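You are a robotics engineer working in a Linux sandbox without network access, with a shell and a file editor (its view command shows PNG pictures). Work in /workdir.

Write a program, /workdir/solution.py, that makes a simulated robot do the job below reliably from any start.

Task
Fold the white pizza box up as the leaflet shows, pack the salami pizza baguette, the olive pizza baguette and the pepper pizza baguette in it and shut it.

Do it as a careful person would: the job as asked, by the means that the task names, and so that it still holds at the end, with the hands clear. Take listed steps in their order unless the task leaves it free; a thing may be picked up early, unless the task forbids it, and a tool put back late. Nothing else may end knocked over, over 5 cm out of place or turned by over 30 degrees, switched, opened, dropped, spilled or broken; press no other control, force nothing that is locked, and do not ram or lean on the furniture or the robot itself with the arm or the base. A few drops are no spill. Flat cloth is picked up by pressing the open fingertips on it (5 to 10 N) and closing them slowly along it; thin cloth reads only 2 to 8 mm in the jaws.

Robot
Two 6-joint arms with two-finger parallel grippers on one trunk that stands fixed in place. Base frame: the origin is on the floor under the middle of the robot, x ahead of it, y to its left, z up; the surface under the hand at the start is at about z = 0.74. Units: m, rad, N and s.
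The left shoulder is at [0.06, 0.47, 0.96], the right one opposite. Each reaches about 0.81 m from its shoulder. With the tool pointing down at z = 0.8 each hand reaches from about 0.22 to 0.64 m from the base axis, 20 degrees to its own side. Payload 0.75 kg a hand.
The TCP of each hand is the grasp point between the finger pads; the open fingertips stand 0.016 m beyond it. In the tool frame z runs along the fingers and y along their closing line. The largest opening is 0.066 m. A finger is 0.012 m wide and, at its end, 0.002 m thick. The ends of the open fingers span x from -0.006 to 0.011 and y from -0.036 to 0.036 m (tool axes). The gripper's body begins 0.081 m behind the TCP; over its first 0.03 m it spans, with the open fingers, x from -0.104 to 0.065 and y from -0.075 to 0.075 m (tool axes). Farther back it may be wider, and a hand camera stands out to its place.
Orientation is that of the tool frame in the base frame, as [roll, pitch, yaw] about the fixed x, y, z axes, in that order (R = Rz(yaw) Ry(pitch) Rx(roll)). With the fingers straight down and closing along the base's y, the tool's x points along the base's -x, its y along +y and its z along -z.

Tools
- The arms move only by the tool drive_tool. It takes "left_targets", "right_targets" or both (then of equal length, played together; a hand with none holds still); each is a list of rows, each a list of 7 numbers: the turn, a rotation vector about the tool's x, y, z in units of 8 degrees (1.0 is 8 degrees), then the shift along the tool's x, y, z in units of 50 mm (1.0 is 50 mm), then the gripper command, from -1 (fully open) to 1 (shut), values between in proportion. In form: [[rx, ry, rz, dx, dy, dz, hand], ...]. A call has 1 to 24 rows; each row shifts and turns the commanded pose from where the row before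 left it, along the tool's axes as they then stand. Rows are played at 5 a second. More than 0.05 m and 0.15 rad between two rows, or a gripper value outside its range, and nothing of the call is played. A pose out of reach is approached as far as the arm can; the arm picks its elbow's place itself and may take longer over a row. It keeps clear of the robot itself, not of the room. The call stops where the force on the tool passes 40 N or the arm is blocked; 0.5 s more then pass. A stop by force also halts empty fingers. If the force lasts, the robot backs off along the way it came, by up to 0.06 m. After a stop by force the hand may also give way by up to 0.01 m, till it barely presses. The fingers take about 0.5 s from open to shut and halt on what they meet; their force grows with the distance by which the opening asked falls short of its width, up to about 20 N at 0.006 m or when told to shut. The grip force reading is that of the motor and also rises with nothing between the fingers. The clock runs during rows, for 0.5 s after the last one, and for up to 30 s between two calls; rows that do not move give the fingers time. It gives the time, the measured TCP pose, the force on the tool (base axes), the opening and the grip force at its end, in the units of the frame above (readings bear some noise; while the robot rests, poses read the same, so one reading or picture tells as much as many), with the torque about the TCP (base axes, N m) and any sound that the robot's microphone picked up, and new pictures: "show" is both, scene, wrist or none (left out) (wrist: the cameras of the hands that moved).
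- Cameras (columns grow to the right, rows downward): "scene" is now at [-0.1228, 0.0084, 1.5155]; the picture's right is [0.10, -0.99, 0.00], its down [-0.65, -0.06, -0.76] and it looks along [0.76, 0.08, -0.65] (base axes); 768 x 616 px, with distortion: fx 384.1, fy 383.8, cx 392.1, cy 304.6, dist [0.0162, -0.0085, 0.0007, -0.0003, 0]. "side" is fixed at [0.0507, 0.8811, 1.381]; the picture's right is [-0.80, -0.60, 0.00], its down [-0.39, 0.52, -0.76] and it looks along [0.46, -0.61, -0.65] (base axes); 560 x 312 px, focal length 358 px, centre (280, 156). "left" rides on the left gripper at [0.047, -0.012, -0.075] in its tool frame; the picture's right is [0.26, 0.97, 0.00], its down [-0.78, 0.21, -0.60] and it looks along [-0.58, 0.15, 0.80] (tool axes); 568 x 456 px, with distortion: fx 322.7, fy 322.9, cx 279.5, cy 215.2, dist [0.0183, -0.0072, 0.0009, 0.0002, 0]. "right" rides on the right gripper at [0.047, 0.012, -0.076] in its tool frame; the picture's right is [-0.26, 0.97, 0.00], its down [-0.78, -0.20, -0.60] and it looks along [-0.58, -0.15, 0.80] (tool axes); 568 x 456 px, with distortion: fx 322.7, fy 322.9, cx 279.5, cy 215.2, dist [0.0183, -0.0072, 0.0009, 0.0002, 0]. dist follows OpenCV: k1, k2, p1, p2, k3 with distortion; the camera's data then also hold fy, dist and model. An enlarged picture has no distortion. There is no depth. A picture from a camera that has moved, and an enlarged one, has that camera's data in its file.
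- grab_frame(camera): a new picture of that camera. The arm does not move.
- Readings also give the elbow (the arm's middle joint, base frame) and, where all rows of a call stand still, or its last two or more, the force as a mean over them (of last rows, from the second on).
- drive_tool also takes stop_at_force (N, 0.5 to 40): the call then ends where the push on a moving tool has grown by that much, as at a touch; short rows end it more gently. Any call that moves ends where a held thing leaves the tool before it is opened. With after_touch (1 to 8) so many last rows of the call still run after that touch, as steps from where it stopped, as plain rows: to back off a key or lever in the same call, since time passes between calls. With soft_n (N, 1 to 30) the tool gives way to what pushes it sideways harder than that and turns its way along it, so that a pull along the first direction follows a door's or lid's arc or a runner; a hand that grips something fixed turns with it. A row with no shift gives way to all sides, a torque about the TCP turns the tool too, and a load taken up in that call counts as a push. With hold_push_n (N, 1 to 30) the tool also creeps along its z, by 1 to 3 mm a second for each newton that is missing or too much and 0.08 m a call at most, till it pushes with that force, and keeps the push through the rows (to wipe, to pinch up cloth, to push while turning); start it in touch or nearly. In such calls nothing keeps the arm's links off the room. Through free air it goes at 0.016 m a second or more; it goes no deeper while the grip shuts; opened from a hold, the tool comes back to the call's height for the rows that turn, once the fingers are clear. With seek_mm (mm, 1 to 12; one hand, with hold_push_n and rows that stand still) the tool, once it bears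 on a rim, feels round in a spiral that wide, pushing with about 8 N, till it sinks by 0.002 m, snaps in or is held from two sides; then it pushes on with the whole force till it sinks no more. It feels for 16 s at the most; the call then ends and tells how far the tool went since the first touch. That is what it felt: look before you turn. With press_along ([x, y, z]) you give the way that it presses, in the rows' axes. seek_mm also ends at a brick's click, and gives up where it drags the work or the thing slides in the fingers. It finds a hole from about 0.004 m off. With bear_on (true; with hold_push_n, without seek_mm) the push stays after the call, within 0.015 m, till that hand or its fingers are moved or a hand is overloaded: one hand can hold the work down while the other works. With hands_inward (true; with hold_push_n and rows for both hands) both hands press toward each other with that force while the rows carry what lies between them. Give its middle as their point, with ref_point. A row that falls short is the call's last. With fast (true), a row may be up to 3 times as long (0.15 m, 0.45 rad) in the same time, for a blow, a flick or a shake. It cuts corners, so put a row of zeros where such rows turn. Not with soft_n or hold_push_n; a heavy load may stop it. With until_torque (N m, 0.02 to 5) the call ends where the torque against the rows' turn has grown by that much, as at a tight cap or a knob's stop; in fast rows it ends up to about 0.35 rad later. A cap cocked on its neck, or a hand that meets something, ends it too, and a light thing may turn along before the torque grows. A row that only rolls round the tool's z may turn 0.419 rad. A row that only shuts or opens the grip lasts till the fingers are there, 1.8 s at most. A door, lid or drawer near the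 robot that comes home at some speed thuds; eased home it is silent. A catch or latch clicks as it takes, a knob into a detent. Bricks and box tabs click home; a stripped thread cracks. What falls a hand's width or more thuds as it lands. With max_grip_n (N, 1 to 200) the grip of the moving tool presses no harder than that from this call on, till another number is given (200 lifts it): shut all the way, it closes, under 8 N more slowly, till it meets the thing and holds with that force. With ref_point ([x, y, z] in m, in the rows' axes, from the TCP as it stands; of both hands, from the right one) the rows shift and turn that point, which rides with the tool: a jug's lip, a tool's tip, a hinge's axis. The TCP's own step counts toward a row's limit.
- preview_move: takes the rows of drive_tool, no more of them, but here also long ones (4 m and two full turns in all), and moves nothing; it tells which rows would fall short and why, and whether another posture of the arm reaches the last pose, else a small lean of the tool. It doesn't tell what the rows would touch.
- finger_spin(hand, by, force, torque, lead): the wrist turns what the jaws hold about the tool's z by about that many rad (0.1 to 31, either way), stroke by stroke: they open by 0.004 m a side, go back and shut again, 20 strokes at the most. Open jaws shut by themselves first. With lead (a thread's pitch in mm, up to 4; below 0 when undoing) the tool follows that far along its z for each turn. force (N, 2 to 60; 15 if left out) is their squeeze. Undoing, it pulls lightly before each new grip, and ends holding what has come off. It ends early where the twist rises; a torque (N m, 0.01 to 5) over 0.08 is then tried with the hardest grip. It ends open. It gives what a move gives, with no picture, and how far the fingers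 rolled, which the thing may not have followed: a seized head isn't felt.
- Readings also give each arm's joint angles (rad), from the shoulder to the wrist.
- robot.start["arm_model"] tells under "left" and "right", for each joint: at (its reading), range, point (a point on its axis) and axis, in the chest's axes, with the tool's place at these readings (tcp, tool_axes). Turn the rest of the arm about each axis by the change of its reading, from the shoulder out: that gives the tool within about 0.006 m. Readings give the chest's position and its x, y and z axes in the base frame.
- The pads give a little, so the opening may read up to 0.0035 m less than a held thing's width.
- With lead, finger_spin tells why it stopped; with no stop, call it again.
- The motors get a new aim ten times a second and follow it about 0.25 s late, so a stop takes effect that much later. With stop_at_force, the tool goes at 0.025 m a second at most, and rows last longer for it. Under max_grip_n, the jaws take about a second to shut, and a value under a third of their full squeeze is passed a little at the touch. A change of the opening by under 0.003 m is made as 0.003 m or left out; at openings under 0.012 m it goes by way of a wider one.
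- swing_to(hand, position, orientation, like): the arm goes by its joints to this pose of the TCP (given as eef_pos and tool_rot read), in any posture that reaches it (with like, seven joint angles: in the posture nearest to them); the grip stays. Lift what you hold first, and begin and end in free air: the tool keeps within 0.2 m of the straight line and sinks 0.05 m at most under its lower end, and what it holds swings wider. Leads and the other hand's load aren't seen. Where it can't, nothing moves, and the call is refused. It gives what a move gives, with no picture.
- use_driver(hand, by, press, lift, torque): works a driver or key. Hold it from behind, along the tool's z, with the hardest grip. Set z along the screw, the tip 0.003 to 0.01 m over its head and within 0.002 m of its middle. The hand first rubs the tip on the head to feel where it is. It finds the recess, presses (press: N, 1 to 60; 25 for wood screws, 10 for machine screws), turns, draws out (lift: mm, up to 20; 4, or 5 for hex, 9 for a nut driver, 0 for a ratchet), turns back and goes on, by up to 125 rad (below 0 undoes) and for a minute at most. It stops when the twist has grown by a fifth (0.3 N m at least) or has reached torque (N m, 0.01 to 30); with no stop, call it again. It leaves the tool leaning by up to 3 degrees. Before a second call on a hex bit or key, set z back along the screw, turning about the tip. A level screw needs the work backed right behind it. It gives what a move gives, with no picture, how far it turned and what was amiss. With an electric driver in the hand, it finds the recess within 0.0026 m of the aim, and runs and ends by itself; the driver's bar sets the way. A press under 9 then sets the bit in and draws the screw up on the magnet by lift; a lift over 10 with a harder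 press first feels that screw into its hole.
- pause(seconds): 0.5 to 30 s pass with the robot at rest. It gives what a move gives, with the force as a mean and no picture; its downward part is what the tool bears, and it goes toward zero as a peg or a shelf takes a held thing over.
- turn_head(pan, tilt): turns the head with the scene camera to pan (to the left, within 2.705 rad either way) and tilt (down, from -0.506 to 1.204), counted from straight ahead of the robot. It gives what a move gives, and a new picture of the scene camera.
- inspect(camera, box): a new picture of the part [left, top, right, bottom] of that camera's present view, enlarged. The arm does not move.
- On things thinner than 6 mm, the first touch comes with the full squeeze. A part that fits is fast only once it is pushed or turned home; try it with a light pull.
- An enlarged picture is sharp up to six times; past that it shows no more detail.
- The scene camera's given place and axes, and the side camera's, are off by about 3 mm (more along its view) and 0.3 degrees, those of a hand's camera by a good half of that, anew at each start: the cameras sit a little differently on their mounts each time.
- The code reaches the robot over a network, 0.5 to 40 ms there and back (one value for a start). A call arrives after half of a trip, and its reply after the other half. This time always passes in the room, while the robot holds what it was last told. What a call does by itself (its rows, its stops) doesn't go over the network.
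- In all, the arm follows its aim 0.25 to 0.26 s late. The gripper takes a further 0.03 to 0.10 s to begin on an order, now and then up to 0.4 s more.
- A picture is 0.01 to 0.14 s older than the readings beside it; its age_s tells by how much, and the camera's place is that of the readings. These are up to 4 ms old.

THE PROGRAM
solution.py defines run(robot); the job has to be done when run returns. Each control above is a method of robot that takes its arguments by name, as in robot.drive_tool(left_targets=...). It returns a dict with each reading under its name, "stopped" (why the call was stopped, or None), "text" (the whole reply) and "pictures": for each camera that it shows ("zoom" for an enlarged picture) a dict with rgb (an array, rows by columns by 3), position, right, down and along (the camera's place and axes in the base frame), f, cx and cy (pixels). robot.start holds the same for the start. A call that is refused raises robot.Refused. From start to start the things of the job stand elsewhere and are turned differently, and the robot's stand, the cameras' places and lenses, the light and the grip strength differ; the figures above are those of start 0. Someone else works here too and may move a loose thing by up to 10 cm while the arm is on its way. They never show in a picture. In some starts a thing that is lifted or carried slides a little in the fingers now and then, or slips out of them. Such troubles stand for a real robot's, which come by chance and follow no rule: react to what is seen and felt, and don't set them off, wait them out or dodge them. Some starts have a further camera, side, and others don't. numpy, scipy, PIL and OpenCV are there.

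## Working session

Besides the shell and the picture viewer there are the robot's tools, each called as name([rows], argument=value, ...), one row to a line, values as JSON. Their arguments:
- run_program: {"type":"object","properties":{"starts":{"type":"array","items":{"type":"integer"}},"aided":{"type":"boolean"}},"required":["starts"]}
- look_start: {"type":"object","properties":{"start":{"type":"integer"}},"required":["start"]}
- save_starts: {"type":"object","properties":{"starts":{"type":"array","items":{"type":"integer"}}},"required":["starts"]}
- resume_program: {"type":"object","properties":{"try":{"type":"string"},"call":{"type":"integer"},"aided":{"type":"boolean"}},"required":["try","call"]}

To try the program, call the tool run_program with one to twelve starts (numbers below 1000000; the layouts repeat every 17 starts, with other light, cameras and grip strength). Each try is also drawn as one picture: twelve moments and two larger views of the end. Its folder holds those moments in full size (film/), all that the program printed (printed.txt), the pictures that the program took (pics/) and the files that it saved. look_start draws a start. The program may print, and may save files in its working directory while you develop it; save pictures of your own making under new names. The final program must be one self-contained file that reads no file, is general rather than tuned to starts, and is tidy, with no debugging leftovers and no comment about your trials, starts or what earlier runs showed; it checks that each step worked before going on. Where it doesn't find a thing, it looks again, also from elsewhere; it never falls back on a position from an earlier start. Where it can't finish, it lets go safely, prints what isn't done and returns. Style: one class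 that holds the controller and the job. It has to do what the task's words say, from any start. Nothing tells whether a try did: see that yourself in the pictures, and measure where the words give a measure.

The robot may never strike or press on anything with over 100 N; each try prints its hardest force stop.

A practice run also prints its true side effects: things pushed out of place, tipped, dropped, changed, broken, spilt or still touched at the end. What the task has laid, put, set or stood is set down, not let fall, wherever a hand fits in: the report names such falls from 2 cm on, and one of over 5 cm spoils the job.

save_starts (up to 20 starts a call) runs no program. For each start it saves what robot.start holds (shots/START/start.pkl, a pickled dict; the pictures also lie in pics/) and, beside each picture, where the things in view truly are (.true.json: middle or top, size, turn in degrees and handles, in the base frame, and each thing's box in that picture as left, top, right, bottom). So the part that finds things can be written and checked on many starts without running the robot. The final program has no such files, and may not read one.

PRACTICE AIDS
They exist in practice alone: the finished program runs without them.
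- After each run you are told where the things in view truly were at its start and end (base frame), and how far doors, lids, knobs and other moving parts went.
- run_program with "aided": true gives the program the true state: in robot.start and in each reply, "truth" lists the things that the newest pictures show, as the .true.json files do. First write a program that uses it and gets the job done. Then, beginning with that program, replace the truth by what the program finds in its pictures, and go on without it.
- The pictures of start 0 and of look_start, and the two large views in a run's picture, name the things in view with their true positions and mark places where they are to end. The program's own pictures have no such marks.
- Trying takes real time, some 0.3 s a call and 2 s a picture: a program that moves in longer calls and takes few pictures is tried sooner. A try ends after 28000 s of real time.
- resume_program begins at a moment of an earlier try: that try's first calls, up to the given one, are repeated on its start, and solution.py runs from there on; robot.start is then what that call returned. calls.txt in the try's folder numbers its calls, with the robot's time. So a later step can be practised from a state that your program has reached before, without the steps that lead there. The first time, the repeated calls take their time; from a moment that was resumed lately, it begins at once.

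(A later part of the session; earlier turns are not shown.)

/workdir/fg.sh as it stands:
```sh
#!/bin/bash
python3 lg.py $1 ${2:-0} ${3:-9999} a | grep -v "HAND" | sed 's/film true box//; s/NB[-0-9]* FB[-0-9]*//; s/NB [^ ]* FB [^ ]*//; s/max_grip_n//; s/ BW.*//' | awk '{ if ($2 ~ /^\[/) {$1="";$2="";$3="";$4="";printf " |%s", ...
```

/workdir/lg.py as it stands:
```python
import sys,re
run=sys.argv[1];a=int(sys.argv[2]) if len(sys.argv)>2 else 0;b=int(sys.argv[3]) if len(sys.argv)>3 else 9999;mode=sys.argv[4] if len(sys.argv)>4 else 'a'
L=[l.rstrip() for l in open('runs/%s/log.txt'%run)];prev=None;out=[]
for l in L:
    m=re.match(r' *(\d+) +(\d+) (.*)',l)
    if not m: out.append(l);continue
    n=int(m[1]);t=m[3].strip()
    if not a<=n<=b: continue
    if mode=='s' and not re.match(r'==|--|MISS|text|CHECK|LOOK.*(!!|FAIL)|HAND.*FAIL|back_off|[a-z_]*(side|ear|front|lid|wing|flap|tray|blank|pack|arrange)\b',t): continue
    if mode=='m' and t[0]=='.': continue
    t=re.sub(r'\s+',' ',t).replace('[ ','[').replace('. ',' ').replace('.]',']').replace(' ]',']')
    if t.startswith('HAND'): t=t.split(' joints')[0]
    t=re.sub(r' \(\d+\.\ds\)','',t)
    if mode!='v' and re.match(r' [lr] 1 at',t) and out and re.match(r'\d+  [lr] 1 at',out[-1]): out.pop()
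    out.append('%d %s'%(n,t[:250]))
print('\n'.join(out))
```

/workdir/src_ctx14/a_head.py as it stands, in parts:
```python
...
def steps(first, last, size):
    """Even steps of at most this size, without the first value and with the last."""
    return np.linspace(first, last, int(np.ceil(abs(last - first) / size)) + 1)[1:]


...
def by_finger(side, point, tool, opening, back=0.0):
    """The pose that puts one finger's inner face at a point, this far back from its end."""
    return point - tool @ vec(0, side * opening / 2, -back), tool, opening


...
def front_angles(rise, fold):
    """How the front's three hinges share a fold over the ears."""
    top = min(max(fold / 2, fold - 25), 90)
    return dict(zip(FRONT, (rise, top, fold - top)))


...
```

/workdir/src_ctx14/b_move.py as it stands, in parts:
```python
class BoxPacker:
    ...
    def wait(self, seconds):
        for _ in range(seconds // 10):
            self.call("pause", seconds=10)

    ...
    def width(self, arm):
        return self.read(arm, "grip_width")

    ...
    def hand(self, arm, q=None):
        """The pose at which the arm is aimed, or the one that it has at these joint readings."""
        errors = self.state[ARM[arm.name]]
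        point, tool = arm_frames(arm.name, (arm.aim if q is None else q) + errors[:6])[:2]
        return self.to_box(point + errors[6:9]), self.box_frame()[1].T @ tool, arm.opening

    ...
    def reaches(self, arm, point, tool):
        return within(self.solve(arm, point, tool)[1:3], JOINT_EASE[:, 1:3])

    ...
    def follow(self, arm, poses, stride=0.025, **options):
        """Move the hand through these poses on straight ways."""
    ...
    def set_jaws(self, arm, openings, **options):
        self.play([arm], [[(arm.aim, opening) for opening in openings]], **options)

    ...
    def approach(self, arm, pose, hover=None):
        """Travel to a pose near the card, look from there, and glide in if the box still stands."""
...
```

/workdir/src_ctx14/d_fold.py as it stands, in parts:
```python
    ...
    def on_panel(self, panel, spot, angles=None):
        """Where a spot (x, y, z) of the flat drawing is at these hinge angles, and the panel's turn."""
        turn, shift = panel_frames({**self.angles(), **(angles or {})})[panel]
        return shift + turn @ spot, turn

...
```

```bash
cd /workdir; for s in 65 63; do echo "=== $s"; n=$(grep -n "MISS" runs/075_start$s/log.txt | head -1 | cut -d: -f1); sed -n "$((n+1)),$((n+14))p" runs/075_start$s/log.txt | tr -s ' ' | cut -c1-170; done; ls runs/075_start65/film; for s in 62 64 66 67 68 69 70 71 73; do echo $s $(grep -A6 "click, click" runs/075_start$s/log.txt | grep -m1 "\. r 5" | tr -s ' ' | cut -c1-120)  '//' $(grep -B8 "click, click" runs/075_start$s/log.txt | grep "\. r 6" | tr -s ' ' | cut -c14-90); done
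```

```text
=== 65
 315 842 back_off
 317 844 . l 3 at [ 45. -106. 12.4] off [ 0.1 -0.1 -2.2] 0.1° w 26.3/26 F [ 9. -9. -2.] max_grip_n
 318 845 . l 6 at [ 45.6 -109.6 85.1] off [ 0.8 -0.6 0.6] 0.1° w 26.3/26 F [ 0. -0. -4.] 
 320 847 . r 3 at [ -69. -113.6 56.4] off [ 1.8 -0.5 0.1] 0.3° w 25.5/26 F [ 1. -1. -1.] max_grip_n
 321 849 . r 6 at [-110.3 -137. 106.8] off [ 0.3 -0.7 -2.2] 0.4° w 25.6/26 F [ 3. 10. -5.] 
 323 856 . l 28 at [-89.6 417.6 310.9] off [ 1.6 -2.2 1.2] 0.3° w 29.3/30 F [8. 4. 3.] 
 325 863 . r 32 at [-125.5 -788.4 310.5] off [-0.5 0.3 0.2] 0.2° w 28.6/30 F [ 8. -3. 3.] 
 325 863 find_box
 327 864 LOOK FAIL 0.00 (5.5s) box [412. 188.] 1.7 err [ 37.4 657.3] 12.8 |NS 90/89 FS 90/89 NB 85/84 FB 84/84 NF 90/90 FF 92/90 FW 90/90 WT 90/81!! IW 90/98!! unseen ['I
 329 871 LOOK FAIL 0.00 (6.6s) box [412. 188.] 1.7 err [ 37.4 657.3] 12.8 |NS 90/89 FS 90/89 NB 85/84 FB 84/84 NF 90/90 FF 92/90 FW 90/90 WT 90/81!! IW 90/98!! unseen ['I
 331 879 LOOK FAIL 0.00 (6.1s) box [412. 188.] 1.7 err [ 37.4 657.3] 12.8 |NS 90/89 FS 90/89 NB 85/84 FB 84/84 NF 90/90 FF 92/90 FW 90/90 WT 90/81!! IW 90/98!! unseen ['I
 333 886 LOOK FAIL 0.00 (5.6s) box [412. 188.] 1.7 err [ 37.4 657.3] 12.8 |NS 90/89 FS 90/89 NB 85/84 FB 84/84 NF 90/90 FF 92/90 FW 90/90 WT 90/81!! IW 90/98!! unseen ['I
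=== 63
 323 861 back_off
 325 862 . l 3 at [ 48.4 -100.6 13.1] off [-0.4 -0.4 -0.3] 0.0° w 26.6/27 F [-6. 10. -0.] max_grip_n
 326 864 . l 6 at [ 33.6 -108.6 83.2] off [-0.1 -4.4 1.5] 0.5° w 26.6/27 F [ 7. -11. -3.] 
 328 866 . r 3 at [ -70.8 -105.1 58.3] off [ 0.1 -0.2 -0.5] 0.1° w 23.7/24 F [ 1. 1. -0.] max_grip_n
 329 868 . r 6 at [-112.2 -130.5 108.1] off [-0. 0.3 -1. ] 0.3° w 23.7/24 F [ 3. 9. -5.] 
 331 875 . l 31 at [-56. 505.7 310.2] off [ 0.5 -1.3 0.3] 0.3° w 29.6/30 F [7. 3. 2.] 
 333 883 . r 33 at [ -91.3 -700.8 309.9] off [ 0.4 -0.5 -0.8] 0.3° w 30.0/30 F [ 0. 1. -6.] 
 333 883 find_box
 335 884 LOOK ok 0.68 (5.4s) box [380. 102.] -1.0 err [0.5 1.3] 0.0 |NS 88/? FS 89/? NB 84/? FB 84/? NF 97/? FF 83/? FW 88/? WT 87/? IW 22/? 
 336 884 LOOK ok 0.90 (0.2s) box [379. 102.] -1.0 err [0.1 1.3] -0.0 |NS 89/? FS 88/? NB 83/? FB 84/? NF 96/? FF 83/? FW 88/? WT 87/? IW 23/? 
 336 884 lock_front
 336 884 raise_front
 336 884 take left [-106. 35. 27.] 0.03
 336 884 approach left [-106. 35. 27.]
00_0s.png
01_33s.png
02_76s.png
03_101s.png
04_159s.png
05_241s.png
06_336s.png
07_477s.png
08_675s.png
09_809s.png
10_871s.png
11_886s.png
62 305 836 . r 5 at [ -66.5 -101. 91.4] off [-0.1 -2.2 -5.8] 0.8° w 5.0/6 F [ 1. 2. -5.] // 6 at [-62.6 -92.4 58.5] off [ 3.8 6.4 21.2] 2.1° w 5.6/6 F [ -8. -15. 20.]
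64 317 860 . r 5 at [-67.2 -91.7 96.7] off [-0.8 1.9 -0.5] 0.2° w 5.6/6 F [-1. -2. -5.] // 6 at [-64.7 -88.6 48.4] off [ 1.6 4.9 11.2] 1.5° w 5.6/6 F [ -5. -10. 11.]
66 317 826 . r 5 at [-72.2 -94.9 96.2] off [-5.8 5.5 -1. ] 0.7° w 4.8/6 F [ 1. 2. -5.] // 6 at [-67.6 -90.3 58.7] off [-1.2 10. 21.4] 2.1° w 5.6/6 F [ -7. -15. 18.]
67 351 939 . r 5 at [-66.3 -96.2 95.4] off [ 0.1 -0.4 -1.8] 0.4° w 5.2/6 F [ 0. -1. -6.] // 6 at [-64.3 -88.7 53.4] off [ 2.2 7.2 16.2] 1.7° w 5.5/6 F [ -5. -11. 13.]
68 308 834 . r 5 at [-72.1 -95.7 96.7] off [-5.8 4.6 -0.6] 1.0° w 4.6/6 F [ 1. 1. -5.] // 6 at [-65.4 -89.9 61.9] off [ 0.9 10.4 24.6] 2.3° w 3.8/6 F [ -7. -17. 19.]
69 338 946 . r 5 at [-67.5 -99.8 92.4] off [-1. -0.9 -4.9] 0.8° w 4.8/6 F [-0. -0. -5.] // 6 at [-63.4 -91.4 59.8] off [ 3. 7.4 22.5] 2.1° w 5.3/6 F [ -6. -16. 18.]
70 312 837 . r 5 at [ -64.4 -115. 51.3] off [ 2. -13.9 -45.9] 4.0° w 5.7/6 F [ 7. 16. -20.] // 6 at [ -59. -100.3 53.3] off [ 7.5 0.8 16.1] 1.5° w 5.1/6 F [ -6. -14. 16.]
71 340 903 . r 5 at [ -64.5 -101.5 94. ] off [ 2. -0.5 -3.2] 0.6° w 4.9/6 F [-1. -1. -5.] // 6 at [-61.6 -91.9 61.1] off [ 4.9 9.1 23.9] 2.6° w 5.5/6 F [-5. -8. 17.]
73 317 852 . r 5 at [ -64.3 -104.4 87.7] off [ 2.1 -4.7 -9.5] 1.1° w 5.5/6 F [ 0. 1. -7.] // 6 at [-60.8 -94.3 58.5] off [ 5.6 5.4 21.3] 2.1° w 6.3/6 F [ -9. -15. 21.]
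```

```bash
cd /workdir; ls runs/075_start65/pics | tail -8; python3 - <<'EOF'
from PIL import Image
import glob
a=Image.open('runs/075_start65/film/09_809s.png');b=Image.open('runs/075_start65/film/10_871s.png');print(a.size)
w,h=a.size;m=Image.new('RGB',(2*w,h));m.paste(a,(0,0));m.paste(b,(w,0));m.thumbnail((1500,800));m.save('/tmp/m.png')
EOF
```

```text
379_scene.json
379_scene.png
380_zoom.json
380_zoom.png
381_scene.json
381_scene.png
382_zoom.json
382_zoom.png
(640, 400)
```

View /tmp/m.png

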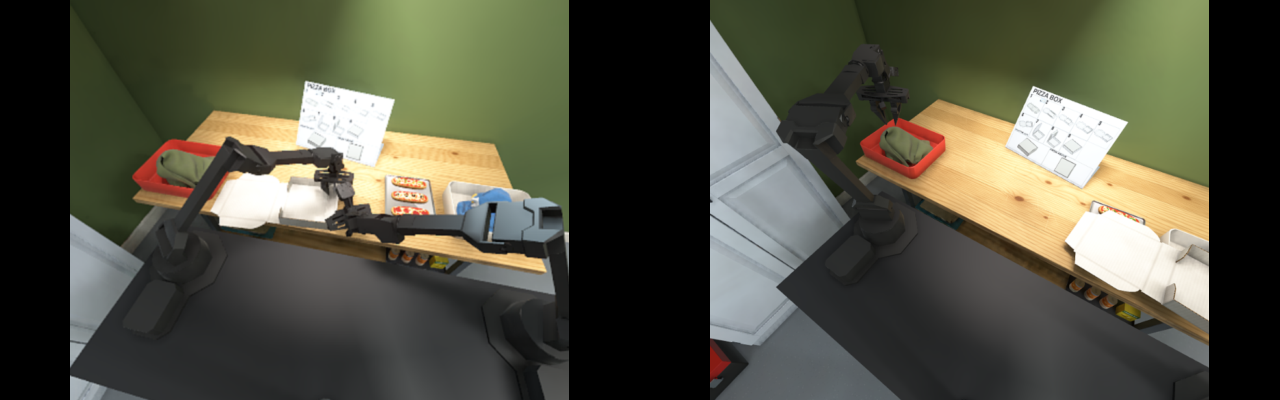

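```bash
cd /workdir
cat > exp1.py <<'EOF'
def tuck_front(self):
    (left, right), x = self.arms, 0.045
    pitch = next((pitch for pitch in range(0, 30, 3)
                  if self.reaches(left, vec(x, -0.108, 0.01), Rx(3) @ Ry(-pitch) @ DOWN)), 30)
    def pose(fold, lift=0.0, gap=0.004):
        point = self.on_panel("inner wall", vec(x, -0.2036, -0.0025), front_angles(90, fold))[0]
        return by_finger(1, point + (0, 0, lift), Rx(-3) @ Ry(-pitch) @ DOWN, point[1] + 0.108 + gap)
    self.approach(left, pose(105, 0.025, 0.011), pose(105, 0.06, 0.011))
    self.follow(left, [pose(105, 0, 0.011)] + [pose(fold) for fold in (110, 114, 118)], stride=0.008)
    slant = self.hand(right)[1]
    self.follow(right, [(vec(-0.085, -0.125, 0.085), slant, 0.006)])
    self.heard = ""
    self.follow(left, [pose(fold, -0.003) for fold in steps(118, 136, 5)], may_stop=True)
    self.wait(20)
    CFG['film']=['tuck_front']
    self.follow(left, [pose(fold, -0.004, 0.002) for fold in (*steps(136, 160, 5), 160, 160)], may_stop=True)
    self.wait(20)
    for f in (165,170,174,177,180):
        self.follow(left, [(*pose(f, 0, 0)[:2], max(pose(f,0,0)[2]-0.002,0.008))]*2, may_stop=True)
    self.follow(left, [(*pose(180, 0, 0)[:2], 0.0)]*3, may_stop=True)
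    self.follow(left, [(*pose(180, lift, 0)[:2], 0.0) for lift in (0.002, 0.004, 0.006, 0.008, 0.008)], may_stop=True)
    for roll,z in ((-10,13),(3,13),(-10,13),(3,13),(-16,13),(3,13),(-3,3),(-10,3),(0,13)):
        tool = Rx(roll) @ Ry(-pitch) @ DOWN
        point = by_finger(-1, vec(x, -0.108, z/1000), tool, self.width(left))[0]
        self.follow(left, [(point, tool, 0.0)] * 3, stride=0.002, may_stop=True)
        if roll > 0 and self.heard.count("click") >= 2:
            break
    for w in (0.012,0.016,0.022,0.03): self.set_jaws(left,[w]*4,may_stop=True)
    raise SystemExit
Dev.tuck_front=tuck_front
EOF
echo '{"until":5,"oracle":false,"misses":0,"film":[],"exp":"exp1.py"}' > dev.json
```

```text
(no output)
```

resume_program(try="067_start50", call=262, aided=true)

```text
start 50: the program ran to its end; ended at 868 s after 75 calls; force stops 0; side effects: none; picture: runs/076_start50/film.png
truly, at the start (base frame, m): white pizza box middle [0.447, 0.169, 0.741], turned -2.0 degrees; salami pizza baguette middle [0.464, -0.155, 0.754], turned -95.0 degrees; white pizza box inside top [0.447, 0.171, 0.743], turned -2.0 degrees; olive pizza baguette middle [0.543, -0.168, 0.754], turned -97.0 degrees; pepper pizza baguette middle [0.622, -0.181, 0.754], turned -99.0 degrees; white pizza box left side middle [0.316, 0.172, 0.741], turned to 0.0 degrees (shut 90.0, open 0.0); white pizza box left front ear middle [0.312, 0.04, 0.741], turned to -0.0 degrees (shut 90.0, open 0.0); white pizza box left back ear middle [0.32, 0.303, 0.741], turned to 0.0 degrees (shut 90.0, open 0.0); white pizza box front wall middle [0.443, 0.038, 0.741], turned to -0.0 degrees (shut 90.0, open 0.0); white pizza box wall top middle [0.443, 0.01, 0.741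], turned to -0.0 degrees (shut 90.0, open 0.0); white pizza box back wall middle [0.451, 0.3, 0.741], turned to -0.0 degrees (shut 90.0, open 0.0); white pizza box inner wall middle [0.442, -0.018, 0.741], turned to 0.0 degrees (shut 90.0, open 0.0); white pizza box right side middle [0.578, 0.165, 0.741], turned to 0.0 degrees (shut 90.0, open 0.0); white pizza box right front ear middle [0.574, 0.033, 0.741], turned to -0.0 degrees (shut 90.0, open 0.0); white pizza box left lid wing middle [0.333, 0.433, 0.741], turned to 0.0 degrees (shut 90.0, open 0.0); baking tray middle [0.543, -0.168, 0.746], turned -97.0 degrees
truly, at the end (base frame, m): white pizza box middle [0.404, 0.192, 0.741], turned 2.0 degrees; salami pizza baguette middle [0.464, -0.155, 0.754], turned -95.0 degrees; white pizza box inside top [0.404, 0.193, 0.743], turned 2.0 degrees; olive pizza baguette middle [0.543, -0.168, 0.754], turned -97.0 degrees; pepper pizza baguette middle [0.622, -0.181, 0.754], turned -99.0 degrees; white pizza box front wall middle [0.409, 0.085, 0.766], turned to 89.5 degrees (shut 90.0, open 0.0); white pizza box inner wall middle [0.408, 0.092, 0.768], turned to 99.2 degrees (shut 90.0, open 0.0); white pizza box wall top middle [0.408, 0.088, 0.791], turned to 79.9 degrees (shut 90.0, open 0.0); white pizza box left front ear middle [0.331, 0.085, 0.767], turned to 89.6 degrees (shut 90.0, open 0.0); white pizza box right side middle [0.511, 0.196, 0.766], turned to 88.8 degrees (shut 90.0, open 0.0); white pizza box left side middle [0.297, 0.187, 0.766], turned to 88.8 degrees (shut 90.0, open 0.0); white pizza box right back ear middle [0.479, 0.301, 0.767], turned to 83.8 degrees (shut 90.0, open 0.0); white pizza box back wall middle [0.399, 0.323, 0.742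], turned to 0.9 degrees (shut 90.0, open 0.0); white pizza box left back ear middle [0.32, 0.295, 0.767], turned to 83.6 degrees (shut 90.0, open 0.0); baking tray middle [0.543, -0.168, 0.746], turned -97.0 degrees; white pizza box lid middle [0.393, 0.449, 0.742], turned to -1.1 degrees (shut 90.0, open 0.0)
truly, parts that move: white pizza box left side turns from 90 (shut) to 0 (open) degrees: 0 at the start, 0 to 92.1 on the way, 88.8 at the end; white pizza box left front ear turns from 90 (shut) to 0 (open) degrees: -0 at the start, -0 to 94 on the way, 89.6 at the end; white pizza box left back ear turns from 90 (shut) to 0 (open) degrees: 0 at the start, 0 to 83.7 on the way, 83.6 at the end; white pizza box front wall turns from 90 (shut) to 0 (open) degrees: -0 at the start, -1.1 to 90.8 on the way, 89.5 at the end; white pizza box wall top turns from 90 (shut) to 0 (open) degrees: -0 at the start, -0.1 to 97.4 on the way, 79.9 at the end; white pizza box back wall turns from 90 (shut) to 0 (open) degrees: -0 at the start, -0.4 to 1.5 on the way, 0.9 at the end; white pizza box inner wall turns from 90 (shut) to 0 (open) degrees: 0 at the start, 0 to 110.3 on the way, 99.2 at the end; white pizza box right side turns from 90 (shut) to 0 (open) degrees: 0 at the start, 0 to 90 on the way, 88.8 at the end
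dev stop at call 337
```

```bash
cd /workdir; ./fg.sh 076_start50 283 | grep '|\|heard'
```

```text
290 LOOK ok 0.84 box [408 189] 1.8 err [1.4 -2.4] -0.1 |NS 90/89 FS 87/88 NF 90/91 FF 90/89 FW 85/86 WT 88/82 IW 24/38!!
293 LOOK ok 0.91 box [408 189] 1.7 err [1.3 -2.4] -0.1 |NS 91/89 FS 87/88 NF 90/91 FF 90/89 FW 85/86 WT 87/83 IW 24/37!!
303 l 7 at [45.8 -100.8 15.9] off [0.8 -4.2 6.1] 0.7° w 25.4/27 F [-10 9 6] | NS90 FS90 NF90 FF90 FW88.7 WT97.4 IW60.7
307 l 2 at [44.9 -102.3 18.6] off [-0.1 -5 6.3] 1.0° w 21.1/19 F [12 -10 -4] | NS89 FS89 NF90 FF90 FW88.7 WT86.9 IW76.7
309 l 2 at [43.4 -102.7 15.1] off [-1.6 -3.7 3.8] 0.6° w 19.4/16 F [-12 10 6] | NS89 FS89 NF90 FF90 FW88.7 WT83.1 IW82.4
311 l 2 at [44.4 -104 15.5] off [-0.6 -3.6 4.9] 0.6° w 16.3/13 F [-5 6 7] | NS88 FS88 NF90 FF90 FW88.9 WT75.7 IW94.2
313 l 2 at [44.4 -105.1 15.1] off [-0.6 -3.6 4.9] 0.5° w 13.4/11 F [-11 10 5] | NS88 FS88 NF90 FF90 FW89.4 WT71.0 IW103.0
315 l 0 at [45 -106.2 15.2] off [0 0 0] 0.0° w 8.6/9 F [4 -5 2] | NS88 FS88 NF90 FF90 FW90.4 WT69.8 IW110.3
316 l 2 at [45 -106.2 15.2] off [0 0 0] 0.0° w 8.6/9 F [4 -5 2] | NS88 FS88 NF90 FF90 FW90.4 WT69.8 IW110.3
318 l 3 at [45.2 -106 15.2] off [0.2 -3.5 5.2] 0.8° w 8.6/0 F [-1 -3 12] | NS88 FS88 NF90 FF90 FW90.4 WT69.9 IW110.2
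320 l 5 at [43.1 -100.7 15.4] off [-1.9 1.8 -2.6] 0.8° w 8.4/0 F [4 -4 -5] | NS88 FS88 NF90 FF90 FW90.3 WT70.0 IW110.1
322 l 5 at [45.3 -102.5 16.2] off [0.3 1.4 3.9] 0.4° w 10.1/0 F [8 -8 2] | NS89 FS89 NF90 FF90 FW90.5 WT76.7 IW103.7
324 l 5 at [46.9 -103 14.4] off [1.9 -0.1 1.1] 0.4° w 8.4/0 F [-10 11 6] | NS89 FS89 NF90 FF90 FW89.7 WT76.0 IW104.3
326 text: None ['heard: click, click']
326 l 5 at [46 -103.1 17] off [1 0.8 4.7] 0.3° w 10.1/0 F [10 -9 3] | NS89 FS89 NF90 FF90 FW90.5 WT80.1 IW100.4
328 l 5 at [46.7 -102.9 13] off [1.7 0.1 -0.2] 0.3° w 8.4/0 F [-10 11 4] | NS89 FS89 NF90 FF90 FW89.6 WT80.0 IW100.4
330 l 4 at [44.6 -102.1 9.8] off [-0.4 0.9 -3.4] 0.4° w 12.5/12 F [-7 6 2] | NS89 FS89 NF90 FF90 FW89.5 WT79.9 IW99.2
332 l 4 at [44.6 -101.8 9.9] off [-0.4 1.2 -3.3] 0.4° w 16.3/16 F [-6 7 0] | NS89 FS89 NF90 FF90 FW89.5 WT79.9 IW99.2
334 l 4 at [44.8 -101.9 9.9] off [-0.2 1.1 -3.3] 0.4° w 22.3/22 F [5 -5 -1] | NS89 FS89 NF90 FF90 FW89.5 WT79.9 IW99.2
336 l 4 at [44.8 -101.7 9.9] off [-0.2 1.3 -3.3] 0.4° w 30.5/30 F [-3 4 0] | NS89 FS89 NF90 FF90 FW89.5 WT79.9 IW99.2
```

```bash
cd /workdir; for s in 69 68; do echo "=== $s"; sed -n '/== 11/,/== 14/p' runs/075_start$s/log.txt | grep -v "HAND\|CHECK" | sed 's/|NS.*//; s/max_grip_n//' | tr -s ' ' | cut -c1-175 | sed -n '/== 12/,$p' | head -52; done
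```

```text
=== 69
 536 1423 == 12 pack the olive baguette
 536 1423 pack olive
 537 1423 LOOK ok 0.77 (0.2s) box [382. 222.] 1.4 err [-0.1 0.3] 0.4 
 538 1423 FOOD salami [439. 218.] 92 err [ 4. -1.] -1 | pepper [493. -18.] 84 err [ 4. -1.] -2 | olive [413. -12.] 88 err [ 4. -2.] 0 | tray [411. -13.] -2
 538 1423 arrange
 538 1423 hold_box [378. 243.] 0.006
 538 1423 take right [-106. -45. 28.] 0.03
 538 1423 approach right [-106. -45. 28.]
 540 1433 . r 37 at [-104.7 -83.4 67.3] off [1.8 1.8 1.8] 0.6° w 31.2/30 F [-3. -6. 3.] 
 541 1433 LOOK ok 0.92 (0.2s) box [382. 222.] 1.4 err [-0.2 0.3] 0.1 
 543 1435 . r 1 at [-105. -82.9 66.4] off [1.5 2.3 0.9] 0.7° w 31.2/30 F [-3. -5. 4.] 
 544 1437 . r 5 at [-104.9 -44. 29.9] off [1.6 1. 1.9] 0.6° w 31.2/30 F [ -5. -12. 7.] 
 545 1438 . r 1 at [-105.2 -43.5 30. ] off [1.3 1.5 2. ] 0.6° w 31.2/30 F [-1. -1. 8.] 
 546 1438 . r 1 at [-105.9 -44.1 29.4] off [0.6 0.9 1.4] 1.0° w 31.4/30 F [-1. -4. 7.] 
 547 1439 . r 1 at [-105.8 -43.7 29.9] off [0.7 1.3 1.9] 0.4° w 31.4/30 F [3. 4. 6.] 
 547 1439 pinch right
 548 1441 . r 5 at [-105.5 -44.1 29.9] off [1. 0.9 1.9] 0.3° w 2.4/0 F [ 3. 3. 10.] 
 549 1442 . r 1 at [-105.5 -43.6 29.9] off [1. 1.4 4.9] 0.4° w 2.4/0 F [ -5. -12. 11.] 
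 550 1442 LOOK ok 0.88 (0.2s) box [388. 217.] -3.2 err [0.4 1.4] -0.2 
 551 1443 . r 1 at [-109.7 -49.5 30.1] off [-1.4 -0.8 2.1] 0.5° w 2.4/0 F [ 6. 11. -5.] 
 551 1443 carry [378. 243.]
 552 1444 . r 4 at [-114.6 -30.1 29.7] off [ 2.1 -1. 1.7] 0.7° w 2.2/0 F [ -5. -15. 9.] 
 553 1445 . r 1 at [-106. -47.4 30.5] off [2.3 1.3 5.5] 0.7° w 2.2/0 F [-0. -4. 8.] 
 554 1445 LOOK ok 0.86 (0.2s) box [379. 246.] 1.3 err [1.2 2.3] -0.3 
 554 1445 release_box
 554 1445 let_go right
 555 1447 . r 3 at [-111.4 -46.9 30.3] off [-1. 2.7 5.3] 0.4° w 25.9/26 F [ -6. -10. 9.] 
 556 1448 . r 3 at [-109. -106.1 72.1] off [-1.7 -1.7 -4.1] 0.7° w 26.2/26 F [ 5. 11. -5.] 
 558 1456 . r 36 at [ -92.4 -844.1 311.7] off [-2.2 0.1 0.9] 0.3° w 29.0/30 F [-1. 1. 1.] 
 559 1456 LOOK ok 0.80 (0.2s) box [379. 238.] 4.7 err [0.2 0.3] -0.3 
 559 1456 drag_tray [-5. 10. 0.]
 560 1456 FOOD salami [433. 238.] 96 err [3. 1.] -1 | pepper [493. -18.] 84 err [ 4. -1.] -2 | olive [413. -12.] 88 err [ 4. -2.] 0 | tray [410. -12.] -2
 562 1465 . r 33 at [ -44.3 -245.5 82.2] off [ 3.2 -0.2 0.2] 0.5° w 59.0/60 F [ -8. -14. -0.] 
 564 1466 . r 5 at [ -46.2 -245.7 30.9] off [ 1.3 -0.4 -1.1] 0.4° w 59.0/60 F [-0. 1. 3.] 
 565 1467 . r 1 at [ -48.5 -246.1 26.8] off [-1. -0.8 -5.2] 0.3° w 59.0/60 F [ 9. 13. -4.] 
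 566 1468 . r 1 at [ -48.6 -246.2 29.2] off [-1.1 -0.9 -2.8] 0.3° w 59.0/60 F [-0. 0. -5.] 
 567 1469 . r 1 at [ -47.5 -244.7 32.7] off [0. 0.6 0.7] 0.2° w 59.0/60 F [-0. -2. -5.] 
 568 1470 . r 4 at [ -47.9 -245.1 11.2] off [-0.4 0.2 -0.8] 0.4° w 59.0/60 F [3. 4. 3.] 
 568 1470 drag right [-5. 10. 0.] 9
 568 1470 press_down right 9
 569 1471 . r 1 at [ -48.2 -245.3 9. ] off [-0.7 0. -1. ] 0.4° w 59.0/60 F [2. 2. 3.] 
 570 1473 . r 10 at [ -48.1 -244.6 5. ] off [-0.6 0.7 -5. ] 0.6° w 59.5/60 F [ 0. 1. 11.] hold_push_n
 571 1474 . r 2 at [ -47.7 -238.9 5.3] off [ 3.7 -3.9 -4.7] 0.6° w 59.3/60 F [ -7. -16. 9.] hold_push_n
 572 1475 . r 1 at [ -48.8 -235.6 5.2] off [ 6.9 -5.2 -4.8] 0.7° w 59.3/60 F [ -5. -16. 9.] hold_push_n
 573 1476 . r 1 at [ -49. -235.1 5.1] off [10. -6.1 -4.9] 0.9° w 59.3/60 F [ 2. -5. 12.] hold_push_n
 575 1478 . r 3 at [ -48.5 -234.7 65.4] off [0.4 0.4 0.3] 0.2° w 59.0/60 F [-1. -1. -6.] 
 577 1486 . r 33 at [-140.4 -828.5 312.6] off [-0.9 0.7 1.8] 0.3° w 59.0/60 F [1. 1. 2.] 
 578 1486 FOOD salami [433. 238.] 96 err [3. 1.] -1 | pepper [493. -14.] 84 err [5. 0.] -1 | olive [411. -8.] 88 err [ 3. -2.] 1 | tray [409. -9.] -2
 579 1486 FOOD salami [433. 238.] 96 err [3. 1.] -1 | pepper [493. -14.] 84 err [ 5. -0.] -1 | olive [411. -6.] 88 err [ 3. -0.] 1 | tray [410. -8.] -2
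 579 1486 grasp_baguette left [411. -6. 739.] 10
 581 1494 . l 29 at [ 13.6 -248.7 88.2] off [ 2. -2.3 1. ] 0.1° w 64.1/66 F [-11. 12. 1.] 
 582 1494 SIGHT moved [-2. -3. 0.] -3
=== 68
 501 1311 == 12 pack the olive baguette
 501 1311 pack olive
 502 1311 LOOK ok 0.89 (0.2s) box [431. 226.] 5.6 err [2.9 3.5] 0.6 
 503 1311 FOOD salami [483. 229.] 96 err [6. 5.] 0 | pepper [509. -25.] 88 err [8. 3.] 2 | olive [427. -19.] 88 err [6. 3.] 0 | tray [425. -20.] -2
 503 1311 grasp_baguette left [427. -19. 739.] 10
 505 1320 . l 29 at [ -28.8 -247.3 87.8] off [-1.5 -3.2 0.6] 0.1° w 64.0/66 F [-12. 14. 0.] 
 506 1320 SIGHT moved [ 1. -6. 0.] -2
 507 1321 . l 5 at [ -28.3 -251.9 34.7] off [-1.4 -1.7 -0.5] 0.2° w 64.0/66 F [-12. 15. 2.] 
 508 1322 . l 1 at [ -28. -251.5 31. ] off [-1.1 -1.4 -4.2] 0.4° w 64.0/66 F [ 14. -17. -3.] 
 509 1323 . l 1 at [ -26.5 -251.1 35. ] off [ 0.4 -1. -0.2] 0.3° w 64.0/66 F [ 14. -18. -3.] 
 510 1324 . l 5 at [ -26.8 -250.6 7.3] off [ 0.1 -0.4 0.2] 0.2° w 63.7/66 F [-12. 15. 7.] 
 511 1328 . l 8 at [ -26.9 -252.6 7.3] off [-0.1 -2.4 0.1] 0.3° w 43.0/0 F [-8. 11. 5.] 
 512 1330 . l 7 at [ -23.7 -251. 89.2] off [ 3.1 -0.9 2.1] 0.5° w 43.0/0 F [ 0. -1. -7.] 
 513 1334 . l 17 at [-16.3 -8.5 85.7] off [ 1.7 -1.5 -0.5] 0.6° w 43.0/0 F [ 9. -6. -4.] 
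 514 1334 LOOK ok 0.89 (0.2s) box [431. 227.] 5.6 err [2.6 3.5] 0.2 
 515 1335 . l 1 at [-16.7 -8.2 85.6] off [ 1.3 -1.2 -0.6] 0.6° w 43.0/0 F [ 8. -6. -4.] 
 516 1335 LOOK ok 0.90 (0.2s) box [431. 227.] 5.6 err [2.6 3.6] 0.2 
 517 1337 . l 5 at [-15.9 -8.6 37.3] off [ 2.1 -1.6 1.2] 0.4° w 43.0/0 F [ 1. -1. 3.] 
 518 1338 . l 1 at [-17.8 -5.9 35.1] off [ 0.2 1.1 -1. ] 0.2° w 43.0/0 F [ 2. -2. 1.] 
 519 1339 . l 1 at [-18.3 -6.2 35.4] off [-0.3 0.8 -0.8] 0.2° w 43.0/0 F [-3. 2. -5.] 
 520 1340 . l 6 at [-19.8 -6.9 5.3] off [-1.8 0.1 -0.9] 0.4° w 43.0/0 F [-1. -1. 9.] 
 521 1342 . l 5 at [-0.8 -7.4 5.5] off [-1.8 -0.4 -0.7] 0.5° w 42.7/0 F [-11. 4. 6.] 
 522 1344 . l 4 at [ 0. -7.6 5.5] off [-1. -0.6 -0.7] 0.3° w 57.7/58 F [-6. 2. 6.] 
 523 1346 . l 7 at [ 2.1 -5.8 82.4] off [ 1.1 1.2 -3.8] 0.4° w 57.7/58 F [-1. 0. -6.] 
 525 1352 . l 28 at [-86.5 388.4 310.1] off [-2.2 -0.7 -0.8] 0.7° w 57.7/58 F [-4. -3. -2.] 
 526 1352 LOOK ok 0.85 (0.2s) box [453. 227.] 7.1 err [3.4 3. ] 0.1 
 527 1352 FOOD salami [505. 231.] 96 err [7. 5.] -2 | pepper [509. -25.] 88 err [8. 3.] 2 | olive [435. 229.] 100 err [5. 4.] 1 | tray [426. -21.] -2
 528 1354 == 13 pack the pepper baguette
 528 1354 pack pepper
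 529 1354 LOOK ok 0.84 (0.2s) box [453. 227.] 7.1 err [3.4 2.8] 0.1 
 530 1354 FOOD salami [505. 230.] 96 err [7. 4.] -2 | pepper [509. -26.] 88 err [8. 2.] 2 | olive [437. 228.] 100 err [7. 3.] 1 | tray [425. -20.] -2
 530 1354 grasp_baguette left [509. -26. 739.] 35
 532 1362 . l 29 at [ 22.9 -257.5 85.3] off [-1. 0.2 -3.5] 0.2° w 63.7/66 F [-14. 11. 2.] 
 533 1362 SIGHT moved [ -1. -10. 0.] -5
 534 1364 . l 5 at [ 22.5 -269.2 38.4] off [ 0.8 -1.6 1.6] 0.5° w 63.7/66 F [-3. 4. 3.] 
 535 1365 . l 1 at [ 21. -267.2 30.7] off [-0.7 0.4 -6.1] 0.2° w 63.7/66 F [ 19. -15. -5.] 
 536 1366 . l 1 at [ 22.3 -269.1 39. ] off [ 0.7 -1.6 2.2] 0.4° w 63.7/66 F [ 16. -13. -5.] 
 537 1367 . l 1 at [ 21.3 -268. 36.1] off [-0.4 -0.4 -0.7] 0.3° w 63.7/66 F [11. -8. -4.] 
 537 1367 . l 5 at [ 21.3 -268. 36.1] off [-0.4 -0.4 -0.7] 0.3° w 63.7/66 F [11. -8. -4.] 
 537 1367 MISS the left arm doesn't reach < play < play < follow < grasp_baguette < pack
 537 1367 back_off
 538 1368 . l 3 at [ 20.7 -267.3 36.6] off [-0.9 0.2 -0.2] 0.4° w 63.7/66 F [ 0. 0. -4.] 
 539 1370 . l 6 at [ 31.8 -230. 93.2] off [ 0.4 -1.4 -1. ] 0.5° w 63.7/66 F [ 16. -12. -4.] 
 541 1376 . l 28 at [-95.1 394.7 314.2] off [1.4 1.1 3.3] 0.2° w 63.7/66 F [9. 3. 3.] 
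 541 1376 find_box
 543 1377 LOOK ok 0.78 (4.3s) box [454. 228.] 7.2 err [3.5 4. ] 0.2 
 544 1377 LOOK ok 0.84 (0.2s) box [454. 227.] 7.1 err [3.6 3. ] 0.1 
 544 1377 pack pepper
 545 1377 LOOK ok 0.84 (0.2s) box [454. 227.] 7.1 err [3.6 2.8] 0.1 
 546 1377 FOOD salami [505. 231.] 96 err [7. 5.] -2 | pepper [509. -25.] 88 err [8. 3.] 2 | olive [435. 229.] 100 err [5. 4.] 1 | tray [426. -21.] -2
 546 1377 grasp_baguette left [509. -25. 739.] 35
 548 1390 . l 29 at [ 24.2 -258.3 88.7] off [ 0.5 -1. -0.1] 0.2° w 63.7/66 F [-5. 4. 2.] 
```

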